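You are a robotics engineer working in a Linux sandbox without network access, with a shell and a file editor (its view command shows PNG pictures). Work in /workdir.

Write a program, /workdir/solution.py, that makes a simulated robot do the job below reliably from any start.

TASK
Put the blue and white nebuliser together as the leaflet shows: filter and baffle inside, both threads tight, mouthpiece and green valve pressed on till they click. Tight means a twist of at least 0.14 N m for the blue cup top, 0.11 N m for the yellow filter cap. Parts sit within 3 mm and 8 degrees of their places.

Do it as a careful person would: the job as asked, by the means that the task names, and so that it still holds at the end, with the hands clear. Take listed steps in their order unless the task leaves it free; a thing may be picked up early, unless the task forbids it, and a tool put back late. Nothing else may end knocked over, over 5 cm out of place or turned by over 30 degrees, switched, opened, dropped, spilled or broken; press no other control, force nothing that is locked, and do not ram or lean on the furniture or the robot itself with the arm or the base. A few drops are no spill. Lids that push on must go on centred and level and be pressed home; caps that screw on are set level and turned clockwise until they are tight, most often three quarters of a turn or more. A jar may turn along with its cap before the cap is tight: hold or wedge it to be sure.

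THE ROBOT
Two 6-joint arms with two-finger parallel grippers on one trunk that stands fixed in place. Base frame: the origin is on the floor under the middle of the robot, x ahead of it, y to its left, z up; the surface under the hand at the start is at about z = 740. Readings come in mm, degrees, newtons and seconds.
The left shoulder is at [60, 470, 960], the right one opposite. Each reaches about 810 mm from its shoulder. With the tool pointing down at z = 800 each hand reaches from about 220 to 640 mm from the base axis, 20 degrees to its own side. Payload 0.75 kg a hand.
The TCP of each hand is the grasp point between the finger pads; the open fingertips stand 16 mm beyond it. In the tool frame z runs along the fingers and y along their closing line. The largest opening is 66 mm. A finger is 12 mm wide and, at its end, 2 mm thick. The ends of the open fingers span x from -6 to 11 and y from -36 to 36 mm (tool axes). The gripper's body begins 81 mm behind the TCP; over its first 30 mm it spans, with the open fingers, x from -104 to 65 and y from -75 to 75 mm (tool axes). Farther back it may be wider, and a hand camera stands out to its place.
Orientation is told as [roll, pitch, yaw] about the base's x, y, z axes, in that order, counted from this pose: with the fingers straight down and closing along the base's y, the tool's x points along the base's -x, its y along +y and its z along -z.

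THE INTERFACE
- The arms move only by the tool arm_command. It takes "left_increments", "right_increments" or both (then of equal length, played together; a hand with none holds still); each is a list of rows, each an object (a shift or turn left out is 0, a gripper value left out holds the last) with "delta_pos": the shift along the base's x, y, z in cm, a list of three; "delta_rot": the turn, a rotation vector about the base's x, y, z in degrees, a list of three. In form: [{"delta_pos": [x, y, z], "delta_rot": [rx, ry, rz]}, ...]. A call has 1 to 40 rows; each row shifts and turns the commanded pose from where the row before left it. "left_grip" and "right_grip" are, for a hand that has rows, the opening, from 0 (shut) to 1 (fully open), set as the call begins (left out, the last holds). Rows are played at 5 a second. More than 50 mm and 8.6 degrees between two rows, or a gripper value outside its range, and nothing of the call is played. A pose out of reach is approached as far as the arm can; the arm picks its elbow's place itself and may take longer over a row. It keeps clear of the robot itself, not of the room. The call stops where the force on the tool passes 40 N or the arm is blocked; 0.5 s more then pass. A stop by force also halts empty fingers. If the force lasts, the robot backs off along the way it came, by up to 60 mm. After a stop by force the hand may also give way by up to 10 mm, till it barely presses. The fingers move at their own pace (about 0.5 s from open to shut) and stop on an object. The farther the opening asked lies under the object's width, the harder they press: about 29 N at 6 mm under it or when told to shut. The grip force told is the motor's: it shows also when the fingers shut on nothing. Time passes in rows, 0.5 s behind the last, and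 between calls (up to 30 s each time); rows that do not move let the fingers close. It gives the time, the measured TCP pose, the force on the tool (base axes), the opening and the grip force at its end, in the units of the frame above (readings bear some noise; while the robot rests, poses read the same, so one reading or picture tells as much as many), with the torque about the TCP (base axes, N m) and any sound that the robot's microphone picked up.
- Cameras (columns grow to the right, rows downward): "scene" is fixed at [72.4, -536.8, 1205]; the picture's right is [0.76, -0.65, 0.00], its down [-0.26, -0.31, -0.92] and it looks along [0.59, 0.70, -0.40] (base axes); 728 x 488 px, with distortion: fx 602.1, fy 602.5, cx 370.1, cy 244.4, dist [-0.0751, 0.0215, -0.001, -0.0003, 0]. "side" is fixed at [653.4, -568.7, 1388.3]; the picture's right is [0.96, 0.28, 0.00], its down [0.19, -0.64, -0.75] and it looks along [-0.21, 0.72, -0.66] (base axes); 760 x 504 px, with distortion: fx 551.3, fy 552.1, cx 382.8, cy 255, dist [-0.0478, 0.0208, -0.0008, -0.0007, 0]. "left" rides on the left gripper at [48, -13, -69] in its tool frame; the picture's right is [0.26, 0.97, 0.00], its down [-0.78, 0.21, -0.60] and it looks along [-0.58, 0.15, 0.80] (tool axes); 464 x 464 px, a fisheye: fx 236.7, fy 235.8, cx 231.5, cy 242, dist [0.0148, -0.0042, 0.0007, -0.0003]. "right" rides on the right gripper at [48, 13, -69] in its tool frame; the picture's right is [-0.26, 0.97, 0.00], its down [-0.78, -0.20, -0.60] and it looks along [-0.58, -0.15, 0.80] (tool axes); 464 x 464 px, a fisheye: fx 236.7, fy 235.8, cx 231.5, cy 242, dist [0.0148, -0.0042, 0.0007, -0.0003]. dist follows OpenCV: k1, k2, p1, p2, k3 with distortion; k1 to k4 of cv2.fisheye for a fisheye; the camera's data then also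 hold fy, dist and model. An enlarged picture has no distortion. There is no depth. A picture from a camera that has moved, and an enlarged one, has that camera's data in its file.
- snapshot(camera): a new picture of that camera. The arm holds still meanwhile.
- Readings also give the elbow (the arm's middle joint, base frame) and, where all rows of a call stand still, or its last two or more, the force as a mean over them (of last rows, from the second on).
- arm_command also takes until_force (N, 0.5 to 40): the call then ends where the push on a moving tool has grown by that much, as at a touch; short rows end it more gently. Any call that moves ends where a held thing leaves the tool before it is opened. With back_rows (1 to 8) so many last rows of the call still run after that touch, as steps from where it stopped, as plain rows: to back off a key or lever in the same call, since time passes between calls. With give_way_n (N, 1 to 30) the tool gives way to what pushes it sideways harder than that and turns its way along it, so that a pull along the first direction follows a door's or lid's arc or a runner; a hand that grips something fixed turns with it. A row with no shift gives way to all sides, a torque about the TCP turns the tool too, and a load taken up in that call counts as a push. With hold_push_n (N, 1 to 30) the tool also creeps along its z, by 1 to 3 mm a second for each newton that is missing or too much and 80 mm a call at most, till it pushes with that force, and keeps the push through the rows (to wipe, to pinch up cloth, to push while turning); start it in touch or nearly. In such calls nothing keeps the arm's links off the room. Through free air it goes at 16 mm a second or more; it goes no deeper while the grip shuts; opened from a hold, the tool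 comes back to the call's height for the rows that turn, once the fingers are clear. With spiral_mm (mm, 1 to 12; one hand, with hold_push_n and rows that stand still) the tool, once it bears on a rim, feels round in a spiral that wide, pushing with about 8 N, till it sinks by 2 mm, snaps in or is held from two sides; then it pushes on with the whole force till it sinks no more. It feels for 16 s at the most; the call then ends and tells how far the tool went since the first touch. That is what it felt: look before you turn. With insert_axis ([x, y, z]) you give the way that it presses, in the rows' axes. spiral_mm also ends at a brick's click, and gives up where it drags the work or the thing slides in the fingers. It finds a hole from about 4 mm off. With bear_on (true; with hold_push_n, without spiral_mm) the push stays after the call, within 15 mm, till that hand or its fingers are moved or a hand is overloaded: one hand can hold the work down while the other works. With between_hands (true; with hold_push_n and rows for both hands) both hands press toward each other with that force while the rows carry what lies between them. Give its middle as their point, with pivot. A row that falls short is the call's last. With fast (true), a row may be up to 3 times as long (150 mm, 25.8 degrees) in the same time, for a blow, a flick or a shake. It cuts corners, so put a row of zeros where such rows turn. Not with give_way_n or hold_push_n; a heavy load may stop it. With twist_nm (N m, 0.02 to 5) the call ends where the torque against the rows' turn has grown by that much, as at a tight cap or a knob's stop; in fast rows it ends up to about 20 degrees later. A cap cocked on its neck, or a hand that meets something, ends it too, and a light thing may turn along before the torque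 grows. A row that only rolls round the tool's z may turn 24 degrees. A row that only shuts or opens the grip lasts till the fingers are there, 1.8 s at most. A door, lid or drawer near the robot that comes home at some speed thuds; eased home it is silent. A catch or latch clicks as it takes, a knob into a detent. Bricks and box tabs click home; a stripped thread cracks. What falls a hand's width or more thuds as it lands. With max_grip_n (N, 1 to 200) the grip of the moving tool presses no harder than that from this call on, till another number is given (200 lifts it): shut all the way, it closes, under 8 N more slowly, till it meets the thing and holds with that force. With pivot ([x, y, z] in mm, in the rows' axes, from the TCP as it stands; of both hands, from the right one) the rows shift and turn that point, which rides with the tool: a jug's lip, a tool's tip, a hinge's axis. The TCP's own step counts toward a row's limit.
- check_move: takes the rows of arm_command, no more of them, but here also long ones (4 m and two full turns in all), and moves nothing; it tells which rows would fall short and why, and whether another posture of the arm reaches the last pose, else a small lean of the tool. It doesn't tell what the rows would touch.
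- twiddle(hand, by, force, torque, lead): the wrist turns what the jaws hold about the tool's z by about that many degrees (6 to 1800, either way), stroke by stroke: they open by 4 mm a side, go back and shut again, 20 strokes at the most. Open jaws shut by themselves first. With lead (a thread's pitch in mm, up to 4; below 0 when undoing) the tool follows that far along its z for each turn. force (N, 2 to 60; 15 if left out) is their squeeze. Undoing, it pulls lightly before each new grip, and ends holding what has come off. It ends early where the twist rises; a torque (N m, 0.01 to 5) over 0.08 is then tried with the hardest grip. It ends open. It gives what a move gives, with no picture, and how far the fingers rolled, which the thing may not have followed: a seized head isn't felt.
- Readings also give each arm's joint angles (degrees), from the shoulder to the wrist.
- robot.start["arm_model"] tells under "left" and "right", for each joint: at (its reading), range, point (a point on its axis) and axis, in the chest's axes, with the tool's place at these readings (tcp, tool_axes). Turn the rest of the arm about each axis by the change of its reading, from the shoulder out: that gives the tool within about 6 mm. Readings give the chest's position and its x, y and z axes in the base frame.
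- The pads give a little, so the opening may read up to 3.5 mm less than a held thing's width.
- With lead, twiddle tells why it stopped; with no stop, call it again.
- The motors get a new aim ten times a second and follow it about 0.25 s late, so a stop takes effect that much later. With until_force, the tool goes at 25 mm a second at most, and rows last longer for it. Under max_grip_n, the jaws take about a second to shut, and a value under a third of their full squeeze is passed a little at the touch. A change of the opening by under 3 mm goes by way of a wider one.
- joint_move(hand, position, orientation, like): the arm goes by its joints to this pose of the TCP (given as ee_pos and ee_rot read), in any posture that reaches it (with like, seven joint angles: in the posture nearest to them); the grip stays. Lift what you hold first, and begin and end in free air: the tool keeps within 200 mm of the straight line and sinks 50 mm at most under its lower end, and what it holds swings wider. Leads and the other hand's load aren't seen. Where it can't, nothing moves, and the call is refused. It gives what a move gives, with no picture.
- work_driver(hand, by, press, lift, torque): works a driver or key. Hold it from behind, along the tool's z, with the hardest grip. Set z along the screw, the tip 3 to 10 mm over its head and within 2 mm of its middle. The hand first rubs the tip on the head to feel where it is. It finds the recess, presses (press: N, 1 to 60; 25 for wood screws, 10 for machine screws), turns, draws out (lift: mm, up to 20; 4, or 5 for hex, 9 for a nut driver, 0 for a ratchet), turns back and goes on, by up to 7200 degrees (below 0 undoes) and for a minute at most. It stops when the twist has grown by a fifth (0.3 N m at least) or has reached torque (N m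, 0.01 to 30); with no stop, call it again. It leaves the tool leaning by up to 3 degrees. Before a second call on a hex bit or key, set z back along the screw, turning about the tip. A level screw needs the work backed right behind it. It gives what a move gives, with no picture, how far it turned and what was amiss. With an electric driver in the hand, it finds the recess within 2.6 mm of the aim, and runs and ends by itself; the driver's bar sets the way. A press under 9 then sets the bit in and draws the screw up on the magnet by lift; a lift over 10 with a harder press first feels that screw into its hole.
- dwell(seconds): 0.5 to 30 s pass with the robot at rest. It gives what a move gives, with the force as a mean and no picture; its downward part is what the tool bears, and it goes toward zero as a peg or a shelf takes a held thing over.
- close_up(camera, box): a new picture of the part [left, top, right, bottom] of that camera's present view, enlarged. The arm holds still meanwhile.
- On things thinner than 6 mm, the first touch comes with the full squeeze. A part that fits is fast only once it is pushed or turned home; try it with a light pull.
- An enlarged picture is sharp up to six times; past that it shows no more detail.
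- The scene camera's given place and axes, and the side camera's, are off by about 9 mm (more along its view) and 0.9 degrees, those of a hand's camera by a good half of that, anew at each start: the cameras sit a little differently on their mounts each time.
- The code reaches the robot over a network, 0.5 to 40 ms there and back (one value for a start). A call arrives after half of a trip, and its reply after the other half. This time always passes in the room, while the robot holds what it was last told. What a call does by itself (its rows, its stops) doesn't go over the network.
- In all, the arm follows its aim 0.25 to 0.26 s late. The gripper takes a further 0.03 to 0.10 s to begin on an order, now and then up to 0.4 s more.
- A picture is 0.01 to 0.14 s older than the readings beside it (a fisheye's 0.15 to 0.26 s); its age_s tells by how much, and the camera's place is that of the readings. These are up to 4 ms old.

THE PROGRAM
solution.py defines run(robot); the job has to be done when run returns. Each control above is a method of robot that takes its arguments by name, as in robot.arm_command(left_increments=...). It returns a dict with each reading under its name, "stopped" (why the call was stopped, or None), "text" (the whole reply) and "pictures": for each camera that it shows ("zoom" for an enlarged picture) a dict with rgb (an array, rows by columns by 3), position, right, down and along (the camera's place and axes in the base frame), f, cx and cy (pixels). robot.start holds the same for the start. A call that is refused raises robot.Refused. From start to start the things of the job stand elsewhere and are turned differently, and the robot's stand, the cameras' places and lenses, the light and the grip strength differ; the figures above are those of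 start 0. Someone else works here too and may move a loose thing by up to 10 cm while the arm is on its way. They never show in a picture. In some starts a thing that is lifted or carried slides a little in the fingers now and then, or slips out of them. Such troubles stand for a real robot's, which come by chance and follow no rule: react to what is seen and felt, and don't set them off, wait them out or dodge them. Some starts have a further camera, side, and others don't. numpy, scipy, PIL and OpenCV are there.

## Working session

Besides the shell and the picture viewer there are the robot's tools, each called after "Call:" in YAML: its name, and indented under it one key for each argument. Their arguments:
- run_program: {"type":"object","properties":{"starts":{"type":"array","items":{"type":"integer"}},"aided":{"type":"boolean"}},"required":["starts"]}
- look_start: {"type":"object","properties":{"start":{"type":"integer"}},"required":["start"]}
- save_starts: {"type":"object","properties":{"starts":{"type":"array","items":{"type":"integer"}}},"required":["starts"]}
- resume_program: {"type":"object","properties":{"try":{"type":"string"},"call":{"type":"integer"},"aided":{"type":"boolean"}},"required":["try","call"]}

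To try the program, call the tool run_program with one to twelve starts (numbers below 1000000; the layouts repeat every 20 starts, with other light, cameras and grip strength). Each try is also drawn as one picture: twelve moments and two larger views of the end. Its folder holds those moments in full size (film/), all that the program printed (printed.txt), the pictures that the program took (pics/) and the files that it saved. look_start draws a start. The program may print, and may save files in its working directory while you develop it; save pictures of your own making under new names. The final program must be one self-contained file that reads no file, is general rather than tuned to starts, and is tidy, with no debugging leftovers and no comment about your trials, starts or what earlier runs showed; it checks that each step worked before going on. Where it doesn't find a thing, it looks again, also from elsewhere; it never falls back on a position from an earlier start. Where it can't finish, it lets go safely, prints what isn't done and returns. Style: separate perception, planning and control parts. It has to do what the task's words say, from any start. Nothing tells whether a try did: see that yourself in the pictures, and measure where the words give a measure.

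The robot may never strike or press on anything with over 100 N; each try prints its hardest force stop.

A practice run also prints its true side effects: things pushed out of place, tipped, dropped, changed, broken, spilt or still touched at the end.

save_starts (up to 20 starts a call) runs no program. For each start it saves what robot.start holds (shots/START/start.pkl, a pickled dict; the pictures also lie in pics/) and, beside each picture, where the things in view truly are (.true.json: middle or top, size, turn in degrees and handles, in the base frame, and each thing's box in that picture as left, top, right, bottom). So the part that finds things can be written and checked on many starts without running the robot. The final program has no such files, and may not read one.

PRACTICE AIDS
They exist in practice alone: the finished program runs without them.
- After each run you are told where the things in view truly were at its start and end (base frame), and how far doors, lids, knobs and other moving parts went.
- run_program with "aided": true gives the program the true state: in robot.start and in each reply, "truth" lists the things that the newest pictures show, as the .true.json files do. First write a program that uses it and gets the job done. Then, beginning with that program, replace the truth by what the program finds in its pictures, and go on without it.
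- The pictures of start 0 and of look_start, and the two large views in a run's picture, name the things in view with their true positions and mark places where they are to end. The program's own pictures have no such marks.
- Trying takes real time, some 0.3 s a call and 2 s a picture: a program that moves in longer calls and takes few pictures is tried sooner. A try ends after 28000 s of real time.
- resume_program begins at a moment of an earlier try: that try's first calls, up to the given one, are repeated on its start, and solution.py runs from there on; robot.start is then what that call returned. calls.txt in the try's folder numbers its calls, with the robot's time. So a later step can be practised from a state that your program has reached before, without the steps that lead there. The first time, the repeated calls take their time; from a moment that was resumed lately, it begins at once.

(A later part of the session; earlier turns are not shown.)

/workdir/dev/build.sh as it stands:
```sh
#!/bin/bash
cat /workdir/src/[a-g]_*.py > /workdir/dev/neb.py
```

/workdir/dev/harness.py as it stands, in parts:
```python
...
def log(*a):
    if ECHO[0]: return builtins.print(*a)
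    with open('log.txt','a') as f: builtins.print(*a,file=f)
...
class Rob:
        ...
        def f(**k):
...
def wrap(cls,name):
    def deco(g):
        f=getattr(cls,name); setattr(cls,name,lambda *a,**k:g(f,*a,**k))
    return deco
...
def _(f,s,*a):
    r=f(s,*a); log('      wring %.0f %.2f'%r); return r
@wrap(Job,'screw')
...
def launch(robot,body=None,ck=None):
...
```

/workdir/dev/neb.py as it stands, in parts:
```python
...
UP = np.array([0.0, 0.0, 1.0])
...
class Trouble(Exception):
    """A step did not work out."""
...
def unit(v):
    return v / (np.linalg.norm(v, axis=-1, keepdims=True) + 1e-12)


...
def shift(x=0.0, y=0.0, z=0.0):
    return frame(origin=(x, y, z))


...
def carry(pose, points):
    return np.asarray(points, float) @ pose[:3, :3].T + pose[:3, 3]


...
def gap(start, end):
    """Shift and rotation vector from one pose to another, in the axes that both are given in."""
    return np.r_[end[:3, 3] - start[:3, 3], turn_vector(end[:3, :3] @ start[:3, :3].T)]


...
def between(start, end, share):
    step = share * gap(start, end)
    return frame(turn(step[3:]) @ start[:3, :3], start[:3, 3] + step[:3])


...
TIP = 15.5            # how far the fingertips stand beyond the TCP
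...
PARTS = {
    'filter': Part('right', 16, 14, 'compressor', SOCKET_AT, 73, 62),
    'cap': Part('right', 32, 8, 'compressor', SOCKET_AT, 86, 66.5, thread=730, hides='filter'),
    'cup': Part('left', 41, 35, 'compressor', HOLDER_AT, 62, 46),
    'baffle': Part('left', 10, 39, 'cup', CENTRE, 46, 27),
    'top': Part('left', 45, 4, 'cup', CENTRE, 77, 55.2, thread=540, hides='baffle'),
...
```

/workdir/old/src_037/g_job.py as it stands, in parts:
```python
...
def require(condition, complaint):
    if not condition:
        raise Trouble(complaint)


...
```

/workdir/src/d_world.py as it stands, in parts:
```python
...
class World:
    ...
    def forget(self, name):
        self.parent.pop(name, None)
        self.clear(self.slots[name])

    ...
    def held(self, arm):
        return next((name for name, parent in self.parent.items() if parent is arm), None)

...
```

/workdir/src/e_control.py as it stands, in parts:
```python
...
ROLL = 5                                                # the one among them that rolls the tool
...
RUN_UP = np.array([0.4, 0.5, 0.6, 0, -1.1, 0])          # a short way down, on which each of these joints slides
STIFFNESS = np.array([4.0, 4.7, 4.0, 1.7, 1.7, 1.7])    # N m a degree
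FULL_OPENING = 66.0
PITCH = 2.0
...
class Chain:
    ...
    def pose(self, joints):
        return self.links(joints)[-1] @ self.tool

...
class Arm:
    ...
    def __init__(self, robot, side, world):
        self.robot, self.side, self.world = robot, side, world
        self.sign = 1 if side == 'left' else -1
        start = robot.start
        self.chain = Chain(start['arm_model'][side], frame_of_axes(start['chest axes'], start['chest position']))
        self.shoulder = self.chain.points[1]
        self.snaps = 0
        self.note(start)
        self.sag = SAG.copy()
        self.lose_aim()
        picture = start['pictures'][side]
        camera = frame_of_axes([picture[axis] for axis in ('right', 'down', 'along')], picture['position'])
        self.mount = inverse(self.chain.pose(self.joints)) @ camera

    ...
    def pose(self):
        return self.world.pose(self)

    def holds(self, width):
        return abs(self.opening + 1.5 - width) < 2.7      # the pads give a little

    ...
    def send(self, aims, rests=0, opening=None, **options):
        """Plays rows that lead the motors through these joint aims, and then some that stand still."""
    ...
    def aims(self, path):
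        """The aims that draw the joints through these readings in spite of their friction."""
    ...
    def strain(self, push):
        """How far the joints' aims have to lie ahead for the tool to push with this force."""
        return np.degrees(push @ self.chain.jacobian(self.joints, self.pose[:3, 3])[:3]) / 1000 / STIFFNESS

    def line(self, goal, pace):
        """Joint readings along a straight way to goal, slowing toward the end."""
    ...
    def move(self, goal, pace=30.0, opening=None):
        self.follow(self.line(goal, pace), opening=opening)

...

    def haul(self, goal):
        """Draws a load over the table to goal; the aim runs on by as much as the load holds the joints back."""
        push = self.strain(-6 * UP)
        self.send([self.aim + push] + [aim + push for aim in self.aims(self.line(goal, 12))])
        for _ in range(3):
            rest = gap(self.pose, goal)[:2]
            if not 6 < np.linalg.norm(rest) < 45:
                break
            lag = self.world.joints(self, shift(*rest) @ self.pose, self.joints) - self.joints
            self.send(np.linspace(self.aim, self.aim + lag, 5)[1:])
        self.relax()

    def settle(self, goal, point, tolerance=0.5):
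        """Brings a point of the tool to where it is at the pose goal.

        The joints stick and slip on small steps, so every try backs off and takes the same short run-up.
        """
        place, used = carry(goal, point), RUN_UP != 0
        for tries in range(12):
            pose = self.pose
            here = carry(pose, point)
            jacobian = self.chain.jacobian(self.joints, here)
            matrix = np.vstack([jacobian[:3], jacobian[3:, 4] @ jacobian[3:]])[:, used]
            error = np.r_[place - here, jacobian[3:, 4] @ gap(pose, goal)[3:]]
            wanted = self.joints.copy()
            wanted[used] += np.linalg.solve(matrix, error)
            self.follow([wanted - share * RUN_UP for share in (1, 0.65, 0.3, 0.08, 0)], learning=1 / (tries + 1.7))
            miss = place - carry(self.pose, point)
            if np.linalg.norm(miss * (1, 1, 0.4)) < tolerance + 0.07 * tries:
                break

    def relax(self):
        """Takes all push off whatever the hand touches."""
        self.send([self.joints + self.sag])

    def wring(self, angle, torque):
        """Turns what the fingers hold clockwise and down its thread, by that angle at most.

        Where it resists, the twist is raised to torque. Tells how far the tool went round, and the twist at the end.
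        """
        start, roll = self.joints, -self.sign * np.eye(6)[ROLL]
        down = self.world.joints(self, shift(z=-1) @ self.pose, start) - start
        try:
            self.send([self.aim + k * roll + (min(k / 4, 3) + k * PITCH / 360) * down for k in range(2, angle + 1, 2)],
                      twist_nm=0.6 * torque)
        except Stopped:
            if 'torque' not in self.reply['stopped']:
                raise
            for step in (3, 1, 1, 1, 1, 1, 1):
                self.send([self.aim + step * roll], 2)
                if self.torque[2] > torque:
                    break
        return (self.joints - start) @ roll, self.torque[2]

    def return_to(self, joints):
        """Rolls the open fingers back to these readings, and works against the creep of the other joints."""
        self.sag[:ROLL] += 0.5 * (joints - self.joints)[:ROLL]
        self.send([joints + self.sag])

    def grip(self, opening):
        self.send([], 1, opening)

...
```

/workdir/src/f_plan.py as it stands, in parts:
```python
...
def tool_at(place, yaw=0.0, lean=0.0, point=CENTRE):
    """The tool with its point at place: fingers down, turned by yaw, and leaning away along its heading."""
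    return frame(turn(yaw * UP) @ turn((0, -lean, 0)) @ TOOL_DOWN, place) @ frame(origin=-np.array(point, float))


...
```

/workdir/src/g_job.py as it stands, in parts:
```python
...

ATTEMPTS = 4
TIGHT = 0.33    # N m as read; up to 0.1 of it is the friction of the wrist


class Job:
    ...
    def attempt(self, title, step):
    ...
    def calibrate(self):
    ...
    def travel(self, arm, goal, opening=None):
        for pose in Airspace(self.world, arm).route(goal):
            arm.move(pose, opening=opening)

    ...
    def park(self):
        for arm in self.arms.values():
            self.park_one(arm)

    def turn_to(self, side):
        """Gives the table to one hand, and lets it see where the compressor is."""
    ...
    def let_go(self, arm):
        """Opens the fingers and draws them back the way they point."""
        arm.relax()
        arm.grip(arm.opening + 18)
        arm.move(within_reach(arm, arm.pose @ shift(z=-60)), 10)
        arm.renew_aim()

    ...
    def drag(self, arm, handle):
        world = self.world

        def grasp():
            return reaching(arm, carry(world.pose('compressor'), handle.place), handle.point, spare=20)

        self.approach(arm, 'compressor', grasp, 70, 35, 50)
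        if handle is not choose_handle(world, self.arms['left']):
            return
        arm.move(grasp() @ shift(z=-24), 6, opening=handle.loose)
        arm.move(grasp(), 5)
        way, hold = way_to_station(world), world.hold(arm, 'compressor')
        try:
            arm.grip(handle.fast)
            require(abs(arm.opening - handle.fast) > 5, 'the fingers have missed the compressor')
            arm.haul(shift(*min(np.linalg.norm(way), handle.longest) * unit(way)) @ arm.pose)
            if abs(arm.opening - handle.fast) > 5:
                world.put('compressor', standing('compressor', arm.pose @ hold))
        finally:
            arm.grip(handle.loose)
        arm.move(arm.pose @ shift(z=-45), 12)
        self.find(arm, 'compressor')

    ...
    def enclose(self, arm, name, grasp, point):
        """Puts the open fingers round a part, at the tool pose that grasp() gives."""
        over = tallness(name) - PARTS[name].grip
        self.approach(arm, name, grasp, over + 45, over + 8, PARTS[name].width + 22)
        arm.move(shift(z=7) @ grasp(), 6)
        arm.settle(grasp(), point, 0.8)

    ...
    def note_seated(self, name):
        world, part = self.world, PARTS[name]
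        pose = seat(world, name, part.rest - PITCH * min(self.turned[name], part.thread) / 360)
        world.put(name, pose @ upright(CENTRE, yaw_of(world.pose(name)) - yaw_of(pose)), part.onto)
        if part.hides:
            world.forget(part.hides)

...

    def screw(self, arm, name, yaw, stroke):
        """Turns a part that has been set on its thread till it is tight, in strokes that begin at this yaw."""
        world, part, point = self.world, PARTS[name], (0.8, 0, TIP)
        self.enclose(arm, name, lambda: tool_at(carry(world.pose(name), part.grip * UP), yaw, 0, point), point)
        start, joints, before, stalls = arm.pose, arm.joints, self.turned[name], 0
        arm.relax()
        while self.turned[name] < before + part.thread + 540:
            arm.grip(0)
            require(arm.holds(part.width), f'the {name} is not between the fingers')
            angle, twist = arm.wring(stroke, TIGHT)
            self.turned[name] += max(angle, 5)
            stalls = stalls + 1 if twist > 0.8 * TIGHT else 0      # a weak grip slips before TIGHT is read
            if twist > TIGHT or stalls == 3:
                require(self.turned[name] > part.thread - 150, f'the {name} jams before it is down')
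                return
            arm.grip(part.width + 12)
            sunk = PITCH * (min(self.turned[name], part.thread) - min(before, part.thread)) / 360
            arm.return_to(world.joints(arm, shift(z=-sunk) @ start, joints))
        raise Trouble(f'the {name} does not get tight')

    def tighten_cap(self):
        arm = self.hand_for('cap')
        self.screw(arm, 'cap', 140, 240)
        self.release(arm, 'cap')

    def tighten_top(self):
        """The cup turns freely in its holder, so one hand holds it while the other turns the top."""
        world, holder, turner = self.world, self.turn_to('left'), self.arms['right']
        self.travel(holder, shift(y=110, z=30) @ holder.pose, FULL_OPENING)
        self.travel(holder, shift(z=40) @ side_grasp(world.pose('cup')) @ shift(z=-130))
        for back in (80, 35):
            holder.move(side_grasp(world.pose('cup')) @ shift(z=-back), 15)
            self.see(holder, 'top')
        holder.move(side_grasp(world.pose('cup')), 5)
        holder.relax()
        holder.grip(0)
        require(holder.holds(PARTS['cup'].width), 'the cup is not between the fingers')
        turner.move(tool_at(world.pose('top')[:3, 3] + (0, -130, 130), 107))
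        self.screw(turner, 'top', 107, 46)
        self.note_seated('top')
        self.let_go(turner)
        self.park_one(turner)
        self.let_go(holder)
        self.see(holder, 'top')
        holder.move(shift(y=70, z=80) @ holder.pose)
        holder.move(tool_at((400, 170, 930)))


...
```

```bash
cd /workdir; sed -n '/strain 10N/,$p' runs/041_start13/log.txt | cut -c1-150
```

```text
strain 10N [11.4  2.4  4.7  4.9  7.1 -0.1] push [0.  8.7 6.  0.1 3.9 0. ]
  #32 43.6 l 2 [543.4, 7.0, 807.1] [1.9, -34.2, -44.9] F [12.8, -10.4, 5.3] T [-0.1, -0.1, 0.06] w 9.7 0.1  
   lag x10 [12.9 -4.3  5.6  1.8  7.4 -6.2] off [-13.3  -8.3  -0.3]
  #33 44.5 l 2 [528.4, 15.1, 807.4] [1.8, -34.2, -43.6] F [13.1, -7.7, 4.0] T [0.17, 0.25, 0.17] w 10.1 0.0  
   lag x10 [23.7 -6.5 10.5  2.6  4.4 -8.8] off [-22.9 -15.6  -0.5]
  #34 45.5 l 2 [509.2, 21.0, 807.5] [1.8, -34.1, -42.8] F [13.8, -6.0, 4.3] T [0.13, 0.2, 0.26] w 10.4 0.1  
   lag x10 [ 31.1  -5.3   8.6   3.9   3.8 -10.6] off [-28.3 -20.7  -0.6]
  #35 46.4 l 2 [489.4, 24.4, 808.0] [1.8, -34.2, -42.3] F [14.5, -5.6, 4.8] T [0.18, 0.22, 0.2] w 10.6 0.2  
   lag x10 [37.1 -5.   8.5  3.7  4.3 -9.6] off [-33.  -23.3  -1. ]
  #36 47.5 l 3 [489.3, 24.4, 808.0] [1.8, -34.2, -42.3] F [14.7, -4.7, 4.1] T [0.11, 0.17, 0.26] w 10.6 0.1  
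   rest x10 [37.  -4.8  8.3  3.8  4.4 -9.8] off [-32.9 -23.3  -1. ]
  #37 48.7 l 3 [489.2, 24.4, 808.0] [1.8, -34.2, -42.3] F [13.1, -4.0, 3.4] T [0.1, 0.06, 0.28] w 10.6 0.0  
   rest x10 [ 37.   -4.7   8.1   4.    4.5 -10. ] off [-32.8 -23.3  -1. ]
  #38 49.8 l 3 [489.0, 24.5, 808.0] [1.8, -34.2, -42.3] F [14.0, -4.2, 3.6] T [0.12, 0.04, 0.26] w 10.6 0.0  
   rest x10 [ 36.9  -4.4   7.4   4.2   4.9 -10.4] off [-32.6 -23.4  -1. ]
  #39 50.7 l 2 [466.0, 26.1, 808.0] [1.8, -33.9, -42.1] F [12.2, -4.1, 4.2] T [0.24, 0.17, 0.26] w 10.8 0.0  
   lag x10 [39.9 -3.8  7.5  0.3  1.3 -5.7] off [-34.1 -24.2  -0.9]
  #40 51.7 l 2 [442.9, 26.1, 808.2] [1.9, -33.8, -42.0] F [12.6, -2.5, 5.0] T [0.13, 0.21, 0.2] w 10.9 0.1  
   lag x10 [41.6 -4.1  9.1 -1.4 -1.2 -3.4] off [-35.5 -23.4  -1. ]
  #41 52.6 l 2 [419.3, 26.0, 808.4] [2.0, -33.9, -41.6] F [11.7, -2.5, 4.9] T [0.13, 0.19, 0.25] w 11.1 0.1  
   lag x10 [ 42.1  -3.8   8.4   5.6  -2.  -12.8] off [-36.3 -22.4  -1.1]
  #42 53.5 l 2 [394.1, 24.7, 809.0] [2.1, -33.8, -41.6] F [11.8, -2.1, 4.7] T [0.13, 0.17, 0.28] w 11.3 0.1  
   lag x10 [ 41.1  -3.1   9.    2.3  -5.3 -10.1] off [-35.6 -20.3  -1.6]
  #43 54.5 l 2 [370.1, 24.2, 809.1] [2.2, -33.8, -41.8] F [11.2, -2.9, 2.8] T [0.04, 0.13, 0.2] w 11.3 0.1  
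   lag x10 [42.5 -2.7  8.4 -2.9 -4.8 -2.4] off [-36.  -19.1  -1.5]
  #44 55.6 l 3 [370.0, 24.2, 809.1] [2.2, -33.8, -41.8] F [12.9, -3.2, 3.0] T [0.06, 0.06, 0.3] w 11.3 0.0  
   rest x10 [42.3 -2.7  8.3 -2.7 -4.8 -2.7] off [-35.9 -19.1  -1.5]
  #45 56.7 l 3 [369.8, 24.3, 809.1] [2.2, -33.8, -41.7] F [12.6, -3.7, 3.6] T [0.08, 0.05, 0.25] w 11.3 0.0  
   rest x10 [42.  -2.5  8.  -1.1 -5.3 -5.4] off [-35.7 -19.2  -1.5]
  #46 57.9 l 3 [369.6, 24.3, 809.1] [2.2, -33.8, -41.8] F [11.2, -3.0, 4.2] T [0.01, 0.05, 0.31] w 11.3 0.1  
   rest x10 [42.  -2.3  7.5 -1.6 -4.7 -4.1] off [-35.5 -19.2  -1.5]
  #47 58.6 l 1 [369.6, 24.3, 809.1] [2.2, -33.9, -41.7] F [1.8, -2.6, -4.3] T [0.06, 0.07, 0.03] w 11.5 0.1  
  #48 59.5 l 1 [369.8, 24.2, 809.3] [2.2, -34.0, -41.7] F [0.6, -1.1, -1.8] T [-0.02, 0.01, 0.02] w 1.0 0.0 {'left_grip': 0.03} 
  #49 61.5 l 7 [351.8, 38.0, 851.3] [1.6, -34.8, -41.2] F [1.7, -2.4, -2.1] T [-0.01, 0.02, -0.06] w 1.0 0.0  
  #50 64.0 l 10 [353.6, 5.7, 919.2] [0.6, -4.8, -60.2] F [-2.9, 4.7, -0.9] T [-0.07, -0.01, 0.03] w 65.8 0.1 {'left_grip': 1.0} 
  #51 64.8 l 1 [353.7, 5.7, 919.2] [0.6, -4.8, -60.2] F [-3.2, 4.0, -0.3] T [-0.01, -0.04, 0.01] w 65.8 0.2  
LOOK #52 left ('compressor',) 0.1s err [-0.1 -0.1  0.1  0.4 -0.6  2.2 -0.   0.  -0.3  0.  -0.   0.   0.   0.  -0. ]
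     +compressor sh 0.95 sc 0.92 [366.7 -13.  740.3] yaw -81.3  TRUE [366. -14. 740.] yaw -81.0 tilt 0
```

```bash
cd /workdir; python3 - <<'E'
p='src/e_control.py'; s=open(p).read()
s=s.replace("STIFFNESS = np.array([4.0, 4.7,","STIFFNESS = np.array([1.1, 4.7,")
old=s[s.index("    def haul(self, goal):"):s.index("    def settle(")]
new='''    def haul(self, goal, force):
        """Draws a load over the table to goal; the aim runs ahead by as much as the load holds the joints back."""
        push = self.strain(force * unit(gap(self.pose, goal)[:3]) - 6 * UP)
        self.send([self.aim + push / 2] + [aim + push for aim in self.aims(self.line(goal, 12))])
        self.relax()

'''
s=s.replace(old,new); open(p,'w').write(s)
p='src/g_job.py'; s=open(p).read()
s=s.replace("unit(way)) @ arm.pose)\n","unit(way)) @ arm.pose, DRAG)\n")
s=s.replace("ATTEMPTS = 4\n","ATTEMPTS = 4\nDRAG = 10.0     # the pull that slides the compressor\n")
open(p,'w').write(s)
E
sh dev/build.sh
cat > dev/trials.py <<'E'
from harness import *
def shove(job,to_x,off):
    job.calibrate(); arm=job.turn_to('left'); W=job.world; c=W.pose('compressor')
    a=carry(c,(off,-57.5-22,48)); n=c[:3,1]; d=(to_x-c[0,3])+22
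    p=tool_at(a,-30,58,(4.5,0,TIP))
    job.travel(arm,shift(z=60)@p,0); arm.move(p,8)
    arm.send(arm.aims(arm.line(shift(*(d+15)*n)@p,10))); arm.relax()
    arm.move(shift(-40,0,60)@arm.pose); job.park(); W.forget('compressor'); job.working=None
    log('NOTE shoved')
@wrap(Arm,'haul')
def _(f,s,goal,*a):
    st=s.pose; f(s,goal,*a); log('NOTE haul',s.side,gap(st,goal)[:2],'rest',gap(s.pose,goal)[:3])
E
cat > solution.py <<'E'
import sys; sys.path.insert(0,'/workdir/dev')
from trials import *
def body(job):
    shove(job,622,-8)
    job.attempt('fetch',job.fetch_compressor); job.park()
def run(robot): launch(robot,body)
E
```

```text
(no output)
```

Call:
run_program:
  starts: [0,13,17,2]
  aided: true

```text
start 0: the program ran to its end; ended at 118 s after 72 calls; force stops 0; side effects: none; picture: runs/042_start0/film.png
truly, at the start (base frame, mm): nebuliser compressor middle [524.0, -33.0, 776.0], turned -98.0 degrees; white air filter middle [505.0, -205.0, 756.0], turned -90.0 degrees; medicine cup middle [590.0, 135.0, 775.0], turned -90.0 degrees; orange baffle middle [508.0, 136.0, 769.0], turned -90.0 degrees; yellow filter cap middle [585.0, -205.0, 757.0], turned -90.0 degrees; blue cup top middle [508.0, 229.0, 764.0], turned -90.0 degrees; white mouthpiece middle [585.0, 228.0, 765.0], turned -90.0 degrees; green valve cap middle [550.0, 184.0, 752.0], turned -90.0 degrees; nebuliser parts tray middle [550.0, 184.0, 748.0], turned -90.0 degrees; air filter tray middle [545.0, -205.0, 746.0], turned -90.0 degrees
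truly, at the end (base frame, mm): nebuliser compressor middle [309.0, -19.0, 776.0], turned -105.0 degrees; white air filter middle [505.0, -205.0, 756.0], turned -90.0 degrees; medicine cup middle [590.0, 135.0, 775.0], turned -90.0 degrees; orange baffle middle [508.0, 136.0, 769.0], turned -90.0 degrees; yellow filter cap middle [585.0, -205.0, 757.0], turned -90.0 degrees; blue cup top middle [508.0, 229.0, 764.0], turned -90.0 degrees; white mouthpiece middle [585.0, 228.0, 765.0], turned -90.0 degrees; green valve cap middle [550.0, 184.0, 752.0], turned -90.0 degrees; air filter tray middle [545.0, -205.0, 746.0], turned -90.0 degrees; nebuliser parts tray middle [550.0, 184.0, 748.0], turned -90.0 degrees

start 13: the program ran to its end; ended at 112 s after 69 calls; force stops 0; side effects: none; picture: runs/042_start13/film.png
truly, at the start (base frame, mm): nebuliser compressor middle [547.0, -39.0, 776.0], turned -88.0 degrees; white air filter middle [505.0, -205.0, 756.0], turned -90.0 degrees; medicine cup middle [585.0, 147.0, 775.0], turned -90.0 degrees; orange baffle middle [503.0, 147.0, 769.0], turned -90.0 degrees; yellow filter cap middle [585.0, -205.0, 757.0], turned -90.0 degrees; blue cup top middle [503.0, 240.0, 764.0], turned -90.0 degrees; white mouthpiece middle [580.0, 240.0, 765.0], turned -90.0 degrees; green valve cap middle [545.0, 195.0, 752.0], turned -90.0 degrees; air filter tray middle [545.0, -205.0, 746.0], turned -90.0 degrees; nebuliser parts tray middle [545.0, 195.0, 748.0], turned -90.0 degrees
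truly, at the end (base frame, mm): nebuliser compressor middle [326.0, -28.0, 776.0], turned -85.0 degrees; white air filter middle [505.0, -205.0, 756.0], turned -90.0 degrees; medicine cup middle [585.0, 147.0, 775.0], turned -90.0 degrees; orange baffle middle [503.0, 147.0, 769.0], turned -90.0 degrees; yellow filter cap middle [585.0, -205.0, 757.0], turned -90.0 degrees; blue cup top middle [503.0, 240.0, 764.0], turned -90.0 degrees; white mouthpiece middle [580.0, 240.0, 765.0], turned -90.0 degrees; green valve cap middle [545.0, 195.0, 752.0], turned -90.0 degrees; air filter tray middle [545.0, -205.0, 746.0], turned -90.0 degrees; nebuliser parts tray middle [545.0, 195.0, 748.0], turned -90.0 degrees

start 17: the program ran to its end; ended at 119 s after 72 calls; force stops 0; side effects: none; picture: runs/042_start17/film.png
truly, at the start (base frame, mm): nebuliser compressor middle [520.0, -34.0, 776.0], turned -97.0 degrees; white air filter middle [505.0, -205.0, 756.0], turned -90.0 degrees; medicine cup middle [585.0, 147.0, 775.0], turned -90.0 degrees; orange baffle middle [503.0, 147.0, 769.0], turned -90.0 degrees; yellow filter cap middle [585.0, -205.0, 757.0], turned -90.0 degrees; blue cup top middle [503.0, 240.0, 764.0], turned -90.0 degrees; white mouthpiece middle [580.0, 240.0, 765.0], turned -90.0 degrees; green valve cap middle [545.0, 195.0, 752.0], turned -90.0 degrees; nebuliser parts tray middle [545.0, 195.0, 748.0], turned -90.0 degrees; air filter tray middle [545.0, -205.0, 746.0], turned -90.0 degrees
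truly, at the end (base frame, mm): nebuliser compressor middle [315.0, -23.0, 776.0], turned -104.0 degrees; white air filter middle [505.0, -205.0, 756.0], turned -90.0 degrees; medicine cup middle [585.0, 147.0, 775.0], turned -90.0 degrees; orange baffle middle [503.0, 147.0, 769.0], turned -90.0 degrees; yellow filter cap middle [585.0, -205.0, 757.0], turned -90.0 degrees; blue cup top middle [503.0, 240.0, 764.0], turned -90.0 degrees; white mouthpiece middle [580.0, 240.0, 765.0], turned -90.0 degrees; green valve cap middle [545.0, 195.0, 752.0], turned -90.0 degrees; nebuliser parts tray middle [545.0, 195.0, 748.0], turned -90.0 degrees; air filter tray middle [545.0, -205.0, 746.0], turned -90.0 degrees

start 2: the program ran to its end; ended at 117 s after 72 calls; force stops 0; side effects: none; picture: runs/042_start2/film.png
truly, at the start (base frame, mm): nebuliser compressor middle [547.0, -27.0, 776.0], turned -105.0 degrees; white air filter middle [505.0, -205.0, 756.0], turned -90.0 degrees; medicine cup middle [588.0, 152.0, 775.0], turned -86.0 degrees; orange baffle middle [506.0, 147.0, 769.0], turned -86.0 degrees; yellow filter cap middle [585.0, -205.0, 757.0], turned -90.0 degrees; blue cup top middle [501.0, 239.0, 764.0], turned -86.0 degrees; white mouthpiece middle [577.0, 244.0, 765.0], turned -86.0 degrees; green valve cap middle [545.0, 197.0, 752.0], turned -86.0 degrees; nebuliser parts tray middle [545.0, 197.0, 748.0], turned -86.0 degrees; air filter tray middle [545.0, -205.0, 746.0], turned -90.0 degrees
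truly, at the end (base frame, mm): nebuliser compressor middle [314.0, -32.0, 776.0], turned -103.0 degrees; white air filter middle [502.0, -207.0, 756.0], turned -90.0 degrees; medicine cup middle [588.0, 152.0, 775.0], turned -86.0 degrees; orange baffle middle [506.0, 147.0, 769.0], turned -86.0 degrees; yellow filter cap middle [582.0, -207.0, 757.0], turned -90.0 degrees; blue cup top middle [501.0, 239.0, 764.0], turned -86.0 degrees; white mouthpiece middle [577.0, 244.0, 765.0], turned -86.0 degrees; green valve cap middle [545.0, 197.0, 752.0], turned -86.0 degrees; air filter tray middle [541.0, -208.0, 746.0], turned -90.0 degrees; nebuliser parts tray middle [545.0, 197.0, 748.0], turned -86.0 degrees
```

```bash
cd /workdir; for s in 0 13 17 2; do echo == $s; grep -E "NOTE|TROUBLE|compressor sh|\|" runs/042_start$s/log.txt | cut -c1-150 | awk '{k=$0; sub(/.*TRUE/,"",k); if(k!=p)print; p=k}'; done
```

```text
== 0
     +compressor sh 0.96 sc 0.88 [533.3 -29.2 740. ] yaw -94.9  TRUE [524. -33. 740.] yaw -98.0 tilt 0
NOTE shoved
     +compressor sh 0.92 sc 0.86 [618.5 -57.6 739.5] yaw -95.1  TRUE [611. -55. 740.] yaw -96.0 tilt 0
NOTE haul right [-109.3   12.7] rest [-0.5  1.2 -0.8]
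     +compressor sh 0.96 sc 0.83 [516.6 -53.1 740.2] yaw -106.1  TRUE [514. -44. 740.] yaw -106.0 tilt 0
NOTE haul left [-203.    23.6] rest [ 2.8 -2.7 -0.1]
     +compressor sh 0.96 sc 0.91 [313.2 -24.8 740.3] yaw -105.1  TRUE [309. -19. 740.] yaw -105.0 tilt 0
== 13
     +compressor sh 0.86 sc 0.89 [545.1 -44.  740. ] yaw -89.1  TRUE [547. -39. 740.] yaw -88.0 tilt 0
NOTE shoved
     +compressor sh 0.85 sc 0.86 [600.9 -43.9 739.8] yaw -76.2  TRUE [603. -37. 740.] yaw -75.0 tilt 0
NOTE haul right [-109.9    4.9] rest [0.3 4.2 0.2]
     +compressor sh 0.96 sc 0.87 [503.6 -40.8 740.1] yaw -85.9  TRUE [504. -33. 740.] yaw -86.0 tilt 0
NOTE haul left [-176.     6.8] rest [ 2.8  0.4 -0.8]
     +compressor sh 0.95 sc 0.92 [325.7 -32.1 740.2] yaw -85.1  TRUE [326. -28. 740.] yaw -85.0 tilt 0
== 17
     +compressor sh 0.98 sc 0.89 [508.5 -37.8 740. ] yaw -97.6  TRUE [520. -34. 740.] yaw -97.0 tilt 0
NOTE shoved
     +compressor sh 0.84 sc 0.86 [608.7 -58.5 739.7] yaw -86.7  TRUE [621. -51. 740.] yaw -86.0 tilt 0
NOTE haul right [-109.8    7.4] rest [-0.2  4.1 -0.2]
     +compressor sh 0.96 sc 0.82 [531.4 -47.8 740.4] yaw -105.6  TRUE [533. -45. 740.] yaw -106.0 tilt 0
NOTE haul left [-217.4   17. ] rest [ 2.4 -2.7 -1.9]
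     +compressor sh 0.95 sc 0.92 [314.1 -25.4 740.6] yaw -103.7  TRUE [315. -23. 740.] yaw -104.0 tilt 0
== 2
     +compressor sh 0.97 sc 0.88 [553.9 -22.  740.1] yaw -102.9  TRUE [547. -27. 740.] yaw -105.0 tilt 0
NOTE shoved
     +compressor sh 0.87 sc 0.87 [623.  -50.9 739.8] yaw -96.0  TRUE [614. -56. 740.] yaw -98.0 tilt 0
NOTE haul right [-109.6    9.9] rest [ 1.5 -0.1 -0.1]
     +compressor sh 0.97 sc 0.85 [512.1 -46.4 740.4] yaw -103.7  TRUE [510. -46. 740.] yaw -104.0 tilt 0
NOTE haul left [-197.7   17.2] rest [ 0.5  1.4 -0.1]
     +compressor sh 0.97 sc 0.92 [316.2 -31.  739.9] yaw -102.8  TRUE [314. -32. 740.] yaw -103.0 tilt 0
```

```bash
cd /workdir
cat >> dev/trials.py <<'E'
FIRED=set()
def once(key):
    if key not in FIRED:
        FIRED.add(key); raise Trouble('injected '+key)
def inject_all():
    @wrap(Plunge,'sink')
    def _(f,s,d):
        n=s.arm.world.held(s.arm)
        if sys._getframe(2).f_code.co_name=='set_on': once('sink '+n)
        f(s,d)
    @wrap(Arm,'wring')
    def _(f,s,angle,t):
        r=f(s,angle,t); s.cnt=getattr(s,'cnt',0)+1
        if s.cnt in (2,8): once('wring %d'%s.cnt)
        return r
    @wrap(Arm,'haul')
    def _(f,s,goal,*a):
        if 'haul' not in FIRED: f(s,between(s.pose,goal,.4),*a); once('haul')
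        f(s,goal,*a)
E
cat > solution.py <<'E'
import sys; sys.path.insert(0,'/workdir/dev')
from trials import *
inject_all()
def run(robot): launch(robot)
E
```

```text
(no output)
```

Call:
run_program:
  starts: [3,14]
  aided: true

```text
start 3: the program ran to its end; ended at 526 s after 298 calls; force stops 0; side effects: none; picture: runs/043_start3/film.png
truly, at the start (base frame, mm): nebuliser compressor middle [525.0, -7.0, 776.0], turned -87.0 degrees; white air filter middle [505.0, -205.0, 756.0], turned -90.0 degrees; medicine cup middle [591.0, 153.0, 775.0], turned -91.0 degrees; orange baffle middle [509.0, 155.0, 769.0], turned -91.0 degrees; yellow filter cap middle [585.0, -205.0, 757.0], turned -90.0 degrees; blue cup top middle [511.0, 248.0, 764.0], turned -91.0 degrees; white mouthpiece middle [588.0, 246.0, 765.0], turned -91.0 degrees; green valve cap middle [552.0, 202.0, 752.0], turned -91.0 degrees; air filter tray middle [545.0, -205.0, 746.0], turned -90.0 degrees; nebuliser parts tray middle [552.0, 202.0, 748.0], turned -91.0 degrees
truly, at the end (base frame, mm): nebuliser compressor middle [333.0, -30.0, 776.0], turned -83.0 degrees; white air filter middle [348.0, -78.0, 814.0], turned -102.0 degrees; medicine cup middle [591.0, 153.0, 775.0], turned -91.0 degrees; orange baffle middle [509.0, 155.0, 769.0], turned -91.0 degrees; yellow filter cap middle [347.0, -79.0, 816.0], turned -97.0 degrees; blue cup top middle [511.0, 248.0, 764.0], turned -91.0 degrees; white mouthpiece middle [588.0, 246.0, 765.0], turned -91.0 degrees; green valve cap middle [552.0, 202.0, 752.0], turned -91.0 degrees; air filter tray middle [545.0, -205.0, 746.0], turned -90.0 degrees; nebuliser parts tray middle [552.0, 202.0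, 748.0], turned -91.0 degrees
Could not draw the compressor within reach: injected haul.
Could not put the filter in: injected sink filter.
Could not set the filter cap on: injected sink cap.
Could not screw the filter cap tight: injected wring 2.
Could not screw the filter cap tight: the cap jams before it is down.
Could not screw the filter cap tight: the cap does not show where it was.
Could not screw the filter cap tight: the cap does not show where it was.
Not done: screw the filter cap tight; stand the cup in its holder; put the baffle in; set the cup top on; screw the cup top tight; press the mouthpiece on; press the valve on; take the hands away

start 14: the program ran to its end; ended at 523 s after 296 calls; force stops 0; side effects: none; picture: runs/043_start14/film.png
truly, at the start (base frame, mm): nebuliser compressor middle [539.0, -17.0, 776.0], turned -92.0 degrees; white air filter middle [505.0, -205.0, 756.0], turned -90.0 degrees; medicine cup middle [580.0, 140.0, 775.0], turned -95.0 degrees; orange baffle middle [498.0, 147.0, 769.0], turned -95.0 degrees; yellow filter cap middle [585.0, -205.0, 757.0], turned -90.0 degrees; blue cup top middle [507.0, 240.0, 764.0], turned -95.0 degrees; white mouthpiece middle [583.0, 233.0, 765.0], turned -95.0 degrees; green valve cap middle [545.0, 191.0, 752.0], turned -95.0 degrees; nebuliser parts tray middle [545.0, 191.0, 748.0], turned -95.0 degrees; air filter tray middle [545.0, -205.0, 746.0], turned -90.0 degrees
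truly, at the end (base frame, mm): nebuliser compressor middle [318.0, -36.0, 776.0], turned -89.0 degrees; white air filter middle [327.0, -86.0, 814.0], turned -126.0 degrees; medicine cup middle [580.0, 140.0, 775.0], turned -95.0 degrees; orange baffle middle [498.0, 147.0, 769.0], turned -95.0 degrees; yellow filter cap middle [327.0, -86.0, 816.0], turned -87.0 degrees; blue cup top middle [507.0, 240.0, 764.0], turned -95.0 degrees; white mouthpiece middle [583.0, 233.0, 765.0], turned -95.0 degrees; green valve cap middle [545.0, 191.0, 752.0], turned -95.0 degrees; nebuliser parts tray middle [545.0, 191.0, 748.0], turned -95.0 degrees; air filter tray middle [544.0, -206.0, 746.0], turned -90.0 degrees
Could not draw the compressor within reach: injected haul.
Could not put the filter in: injected sink filter.
Could not set the filter cap on: injected sink cap.
Could not screw the filter cap tight: injected wring 2.
Could not screw the filter cap tight: the cap jams before it is down.
Could not screw the filter cap tight: the cap does not show where it was.
Could not screw the filter cap tight: the cap does not show where it was.
Not done: screw the filter cap tight; stand the cup in its holder; put the baffle in; set the cup top on; screw the cup top tight; press the mouthpiece on; press the valve on; take the hands away
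```

```bash
cd /workdir; sed -n '/injected wring/,$p' runs/043_start3/log.txt | grep -vE "^  #|\| " | cut -c1-190 | head -60
```

```text
TROUBLE Could not screw the filter cap tight: injected wring 2.
LOOK #247 right ('compressor',) 0.1s err [ 0.2  0.  -0.  -2.   1.2 -2.2 -0.3  2.1 -1.1 -0.6 -0.4 -0.1  0.  -0.  -0.1]
     +compressor sh 0.78 sc 0.94 [332.5 -31.7 739.7] yaw -82.6  TRUE [333. -30. 740.] yaw -83.0 tilt 0
     +cap        sh 1.00 sc 0.68 [346.7 -80.2 805.6] yaw -6.8 in compressor [49.9  7.8 65.9] tilt [-0.6 -0. ] TRUE [348. -79. 804.] yaw 148.0 tilt 0
LOOK #250 right ('cap',) 0.0s err [ 0.2  0.   0.  -2.   1.2 -2.2 -0.4  2.3 -1.  -0.6 -0.1 -0.  -0.1  0.1 -0.1]
     +compressor sh 0.72 sc 0.90 [332.7 -32.4 739.7] yaw -82.7  TRUE [333. -30. 740.] yaw -83.0 tilt 0
     +cap        sh 1.00 sc 0.68 [346.8 -80.9 805.4] yaw -6.9 in compressor [49.9  7.9 65.7] tilt [-0.7  0. ] TRUE [348. -79. 804.] yaw 148.0 tilt 0
LOOK #253 right ('cap',) 0.1s err [ 0.2 -0.   0.  -2.   1.2 -2.2 -0.4  2.2 -1.  -0.   0.1 -0.3 -0.1  0.1 -0. ]
     +compressor sh 0.65 sc 0.86 [332.7 -32.2 739.7] yaw -82.8  TRUE [333. -30. 740.] yaw -83.0 tilt 0
     +cap        sh 1.00 sc 0.72 [346.9 -80.8 805.1] yaw -6.8 in compressor [50.   8.  65.4] tilt [-0.7 -0.1] TRUE [348. -79. 804.] yaw 148.0 tilt 0
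         settled in 2 miss [-0.4 -0.1 -0.2] turn [-0.   0.1  0.1]
      wring 238 0.18
      wring 11 0.36
TROUBLE Could not screw the filter cap tight: the cap jams before it is down.
LOOK #279 right ('compressor',) 0.1s err [ 0.2 -0.   0.1 -2.   1.2 -2.3 -0.3  2.4 -0.9 -0.2 -0.3  0.   0.1 -0.   0. ]
     +compressor sh 0.79 sc 0.94 [332.5 -32.4 739.7] yaw -82.7  TRUE [333. -30. 740.] yaw -83.0 tilt 0
     -cap        sh 1.00 sc 0.57 [346.7 -81.  805.1] yaw -6.7 in compressor [50.   8.  65.4] tilt [-0.7 -0.1] TRUE [347. -79. 802.] yaw -97.0 tilt 0
LOOK #282 right ('cap',) 0.1s err [ 0.2 -0.   0.1 -2.   1.2 -2.3 -0.3  2.5 -0.8 -0.4 -0.1  0.  -0.1 -0.  -0.1]
     +compressor sh 0.73 sc 0.91 [332.5 -32.9 739.6] yaw -82.8  TRUE [333. -30. 740.] yaw -83.0 tilt 0
     -cap        sh 1.00 sc 0.55 [346.7 -81.4 805.1] yaw -6.8 in compressor [50.   8.  65.4] tilt [-0.7 -0.1] TRUE [347. -79. 802.] yaw -97.0 tilt 0
TROUBLE Could not screw the filter cap tight: the cap does not show where it was.
LOOK #290 right ('compressor',) 0.1s err [ 0.2 -0.1  0.2 -2.1  1.2 -2.4 -0.2  2.6 -0.9 -0.1 -0.4  0.1  0.1 -0.   0. ]
     +compressor sh 0.78 sc 0.94 [332.2 -32.9 739.6] yaw -82.7  TRUE [333. -30. 740.] yaw -83.0 tilt 0
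     -cap        sh 1.00 sc 0.60 [346.5 -81.5 805.1] yaw -6.7 in compressor [50.   8.  65.4] tilt [-0.7 -0.1] TRUE [347. -79. 802.] yaw -97.0 tilt 0
LOOK #293 right ('cap',) 0.1s err [ 0.2 -0.1  0.2 -2.1  1.2 -2.4 -0.3  2.7 -0.7 -0.3  0.  -0.  -0.1  0.  -0. ]
     +compressor sh 0.74 sc 0.91 [332.3 -33.3 739.6] yaw -82.7  TRUE [333. -30. 740.] yaw -83.0 tilt 0
     -cap        sh 1.00 sc 0.57 [346.6 -81.8 805.1] yaw -6.8 in compressor [50.   8.  65.4] tilt [-0.8 -0.1] TRUE [347. -79. 802.] yaw -97.0 tilt 0
TROUBLE Could not screw the filter cap tight: the cap does not show where it was.
TROUBLE Not done: screw the filter cap tight; stand the cup in its holder; put the baffle in; set the cup top on; screw the cup top tight; press the mouthpiece on; press the valve on; take t
```

```bash
cd /workdir; sed -n '/injected sink filter/,/CHECKPOINT 04/p' runs/043_start3/log.txt | grep -vE "^  #|\| |LOOK|compressor sh" | cut -c1-190 | head -60
```

```text
TROUBLE Could not put the filter in: injected sink filter.
         settled in 2 miss [0.2 0.2 0.1] turn [-0.3  0.   0.6]
       sunk filter [146.3 138.6   3.1] tilt [ 0.4 -0.6] went [ 0.6  0.6 -8. ]
     +cap        sh 1.00 sc 0.83 [ 581.7 -208.6  744. ] yaw 0.0  TRUE [ 585. -205.  744.] yaw -90.0 tilt 0
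        candidates ['filter'] 0.95
     +cap        sh 1.00 sc 0.84 [ 581.9 -208.5  744.1] yaw 0.0  TRUE [ 585. -205.  744.] yaw -90.0 tilt 0
     +filter     sh 1.00 sc 0.95 [ 502.2 -207.   744. ] yaw 0.0  TRUE [ 505. -204.  744.] yaw -91.0 tilt 0
     +cap        sh 0.80 sc 0.86 [ 581.9 -208.4  744. ] yaw 0.0  TRUE [ 585. -205.  744.] yaw -90.0 tilt 0
     +filter     sh 1.00 sc 0.89 [ 502.3 -206.9  744. ] yaw 0.0  TRUE [ 505. -204.  744.] yaw -91.0 tilt 0
     +cap        sh 0.69 sc 0.89 [ 582.  -208.4  743.9] yaw 0.0  TRUE [ 585. -205.  744.] yaw -90.0 tilt 0
     +filter     sh 1.00 sc 0.71 [ 502.3 -207.   744.2] yaw -0.0  TRUE [ 505. -204.  744.] yaw -91.0 tilt 0
         settled in 2 miss [-0.5 -0.6 -0.4] turn [-0.1  0.3 -0.2]
     +filter     sh 0.48 sc 0.85 [349.3 -79.2 838.1] yaw -10.6 in right [ 2.1 -0.1 30.5] tilt [-0.8 -0.4] TRUE [352. -78. 839.] yaw -101.0 tilt 0
     +filter     sh 0.48 sc 0.84 [347.6 -79.2 821.1] yaw -10.7 in right [ 2.  -0.1 30.7] tilt [-1.1 -0.5] TRUE [350. -78. 822.] yaw -101.0 tilt 1
         settled in 6 miss [-0.5  0.5  0.4] turn [-0.3  0.1 -0. ]
       sunk filter [-0.1  0.7 60.6] tilt [ 0.4 -0.2] went [  0.2   0.6 -14.4]
     +filter     sh 1.00 sc 0.76 [346.6 -79.  801.7] yaw -10.8 in compressor [49.8  7.9 61.9] tilt [-0.3 -0.1] TRUE [349. -77. 802.] yaw -102.0 tilt 0
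CHECKPOINT 03 143
     +cap        sh 1.00 sc 0.87 [ 582.1 -208.3  743.8] yaw 0.0  TRUE [ 585. -205.  744.] yaw -90.0 tilt 0
     +cap        sh 1.00 sc 0.84 [ 582.  -208.3  743.9] yaw 0.0  TRUE [ 585. -205.  744.] yaw -90.0 tilt 0
         settled in 3 miss [-0.2  0.7  0.7] turn [0.  0.1 0.6]
     +cap        sh 0.59 sc 0.90 [348.5 -77.7 854.4] yaw -6.1 in right [ 1.6 -0.1 23.3] tilt [-6.5 -0. ] TRUE [350. -76. 855.] yaw -96.0 tilt 0
     +filter     sh 0.49 sc 0.81 [346.7 -79.  801.7] yaw -10.8 in compressor [49.8  7.9 61.9] tilt [-0.3 -0.1] TRUE [349. -77. 802.] yaw -102.0 tilt 0
     +cap        sh 0.58 sc 0.90 [347.3 -78.4 833. ] yaw -6.0 in right [ 1.9 -0.1 23.2] tilt [-6.8  0. ] TRUE [349. -77. 834.] yaw -96.0 tilt 0
         settled in 2 miss [-0.1 -0.1 -0.1] turn [-0.2 -0.2  0.1]
TROUBLE Could not set the filter cap on: injected sink cap.
         settled in 2 miss [-0.1 -0.4  0.4] turn [ 0.4  0.5 -0.2]
       sunk cap [159.1 216.7   3.3] tilt [-0.4 -0.5] went [ 0.8  0.6 -7.2]
     +filter     sh 1.00 sc 0.80 [346.9 -79.1 801.7] yaw -10.8 in compressor [49.8  7.9 61.9] tilt [-0.2 -0.1] TRUE [349. -77. 802.] yaw -102.0 tilt 0
        candidates ['cap'] 0.84
     +cap        sh 1.00 sc 0.84 [ 582.9 -208.   744.2] yaw -0.0  TRUE [ 586. -205.  744.] yaw -90.0 tilt 0
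     +cap        sh 1.00 sc 0.85 [ 582.6 -208.   743.9] yaw -0.0  TRUE [ 586. -205.  744.] yaw -90.0 tilt 0
     +cap        sh 1.00 sc 0.86 [ 582.4 -208.1  744.2] yaw -0.0  TRUE [ 586. -205.  744.] yaw -90.0 tilt 0
         settled in 3 miss [-0.1 -0.2  1.7] turn [ 0.  -0.1 -0. ]
     +filter     sh 0.53 sc 0.88 [346.8 -79.1 801.7] yaw -10.8 in compressor [49.8  7.9 62. ] tilt [-0.2 -0.1] TRUE [349. -77. 802.] yaw -102.0 tilt 0
     +cap        sh 0.59 sc 0.88 [349.3 -78.9 854.9] yaw -6.5 in right [ 1.5 -0.2 22.7] tilt [-6.3  0.1] TRUE [351. -77. 856.] yaw -96.0 tilt 0
     +cap        sh 0.59 sc 0.89 [346.9 -77.1 833.8] yaw -6.9 in right [ 1.7 -0.2 22.6] tilt [-6.6  0.2] TRUE [349. -76. 834.] yaw -96.0 tilt 0
         settled in 1 miss [ 0.3 -0.2  0.2] turn [-0.7 -0.   0.2]
       sunk cap [ 0.2 -0.2 66.7] tilt [ 0.7 -0.2] went [  0.1  -0.4 -21.6]
     +cap        sh 1.00 sc 0.81 [346.7 -79.3 805.7] yaw -6.9 in compressor [50.   8.  65.9] tilt [-0.1  0.5] TRUE [349. -78. 807.] yaw -96.0 tilt 0
CHECKPOINT 04 219
```

```bash
cd /workdir; python3 - <<'E'
p='src/e_control.py'; s=open(p).read()
old=s[s.index("    def wring("):s.index("    def return_to(")]
new='''    def wring(self, angle, torque):
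        """Turns what the fingers hold clockwise and down its thread, by that angle at most.

        Where it resists, the twist is raised to torque. Tells the twist at the end.
        """
        roll = self.clockwise
        down = self.world.joints(self, shift(z=-1) @ self.pose, self.joints) - self.joints
        try:
            self.send([self.aim + k * roll + (min(k / 4, 3) + k * PITCH / 360) * down for k in range(2, angle + 1, 2)],
                      twist_nm=0.6 * torque)
        except Stopped:
            if 'torque' not in self.reply['stopped']:
                raise
            for step in (3, 1, 1, 1, 1, 1, 1):
                self.send([self.aim + step * roll], 2)
                if self.torque[2] > torque:
                    break
        return self.torque[2]

'''
s=s.replace(old,new)
s=s.replace("""        self.sign = 1 if side == 'left' else -1
""","""        self.sign = 1 if side == 'left' else -1
        self.clockwise = -self.sign * np.eye(6)[ROLL]
""")
open(p,'w').write(s)
p='src/g_job.py'; s=open(p).read()
old=s[s.index("    def screw("):s.index("    def tighten_cap(")]
new='''    def screw(self, arm, name, yaw, stroke):
        """Turns a part that has been set on its thread till it is tight, in strokes that begin at this yaw."""
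        world, part, point = self.world, PARTS[name], (0.8, 0, TIP)
        self.enclose(arm, name, lambda: tool_at(carry(world.pose(name), part.grip * UP), yaw, 0, point), point)
        start, joints, sunk, stalls = arm.pose, arm.joints, self.sunk(name), 0
        arm.relax()
        for _ in range(int((part.thread + 540) / stroke) + 3):
            arm.grip(0)
            require(arm.holds(part.width), f'the {name} is not between the fingers')
            before = arm.joints
            try:
                twist = arm.wring(stroke, TIGHT)
            finally:
                self.turned[name] += (arm.joints - before) @ arm.clockwise
                self.note_seated(name)
            stalls = stalls + 1 if twist > 0.8 * TIGHT else 0      # a weak grip slips before TIGHT is read
            if twist > TIGHT or stalls == 3:
                require(self.turned[name] > part.thread - 150, f'the {name} jams before it is down')
                return
            arm.grip(part.width + 12)
            arm.return_to(world.joints(arm, shift(z=sunk - self.sunk(name)) @ start, joints))
        raise Trouble(f'the {name} does not get tight')

    def sunk(self, name):
        """How far a part has gone down its thread."""
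        return PITCH * min(self.turned[name], PARTS[name].thread) / 360

'''
s=s.replace(old,new)
s=s.replace("part.rest - PITCH * min(self.turned[name], part.thread) / 360)","part.rest - self.sunk(name))")
s=s.replace("""        self.note_seated('top')
        self.let_go(turner)""","""        self.let_go(turner)""")
open(p,'w').write(s)
p='dev/harness.py'; s=open(p).read()
s=s.replace("r=f(s,*a); log('      wring %.0f %.2f'%r); return r","j=s.joints; r=f(s,*a); log('      wring %.0f %.2f'%((s.joints-j)@s.clockwise,r)); return r")
open(p,'w').write(s)
E
sh dev/build.sh; for r in runs/038_start17 runs/038_start4177 runs/038_start1021; do grep -h wring $r/log.txt | tr -s ' \n' ' ' | sed 's/wring/|/g'; echo; done; for r in runs/03[4-7]_start*; do echo -n "$(grep -cE "twist_nm" $r/log.txt) "; done
```

```text
 | 240 0.02 | 241 0.01 | 240 0.15 | 9 0.41 | 45 0.01 | 45 0.08 | 45 0.06 | 45 0.04 | 45 0.06 | 45 0.01 | 45 0.09 | 46 0.02 | 45 -0.02 | 46 0.04 | 45 0.06 | 40 0.29 | 3 0.48 
 | 240 0.04 | 240 0.02 | 240 0.04 | 26 0.35 | 45 0.07 | 46 0.08 | 45 0.06 | 46 0.01 | 45 0.05 | 45 0.09 | 45 0.09 | 45 0.02 | 45 0.04 | 45 0.06 | 45 0.03 | 44 0.17 | 11 0.24 | 9 0.15 | 2 0.34 
 | 239 0.04 | 239 0.01 | 239 0.09 | 26 0.38 | 46 0.03 | 45 0.06 | 45 0.02 | 46 0.09 | 45 0.06 | 45 0.03 | 45 0.03 | 46 0.04 | 45 0.06 | 45 0.03 | 45 0.02 | 30 0.27 | 2 0.36 
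25 24 23 25 24 23 23 0 23 23 0 26 23 23 23 0 23 23 23 23 24 23 23 23 24 0 23 23 23 23 23 23 23 23 
```

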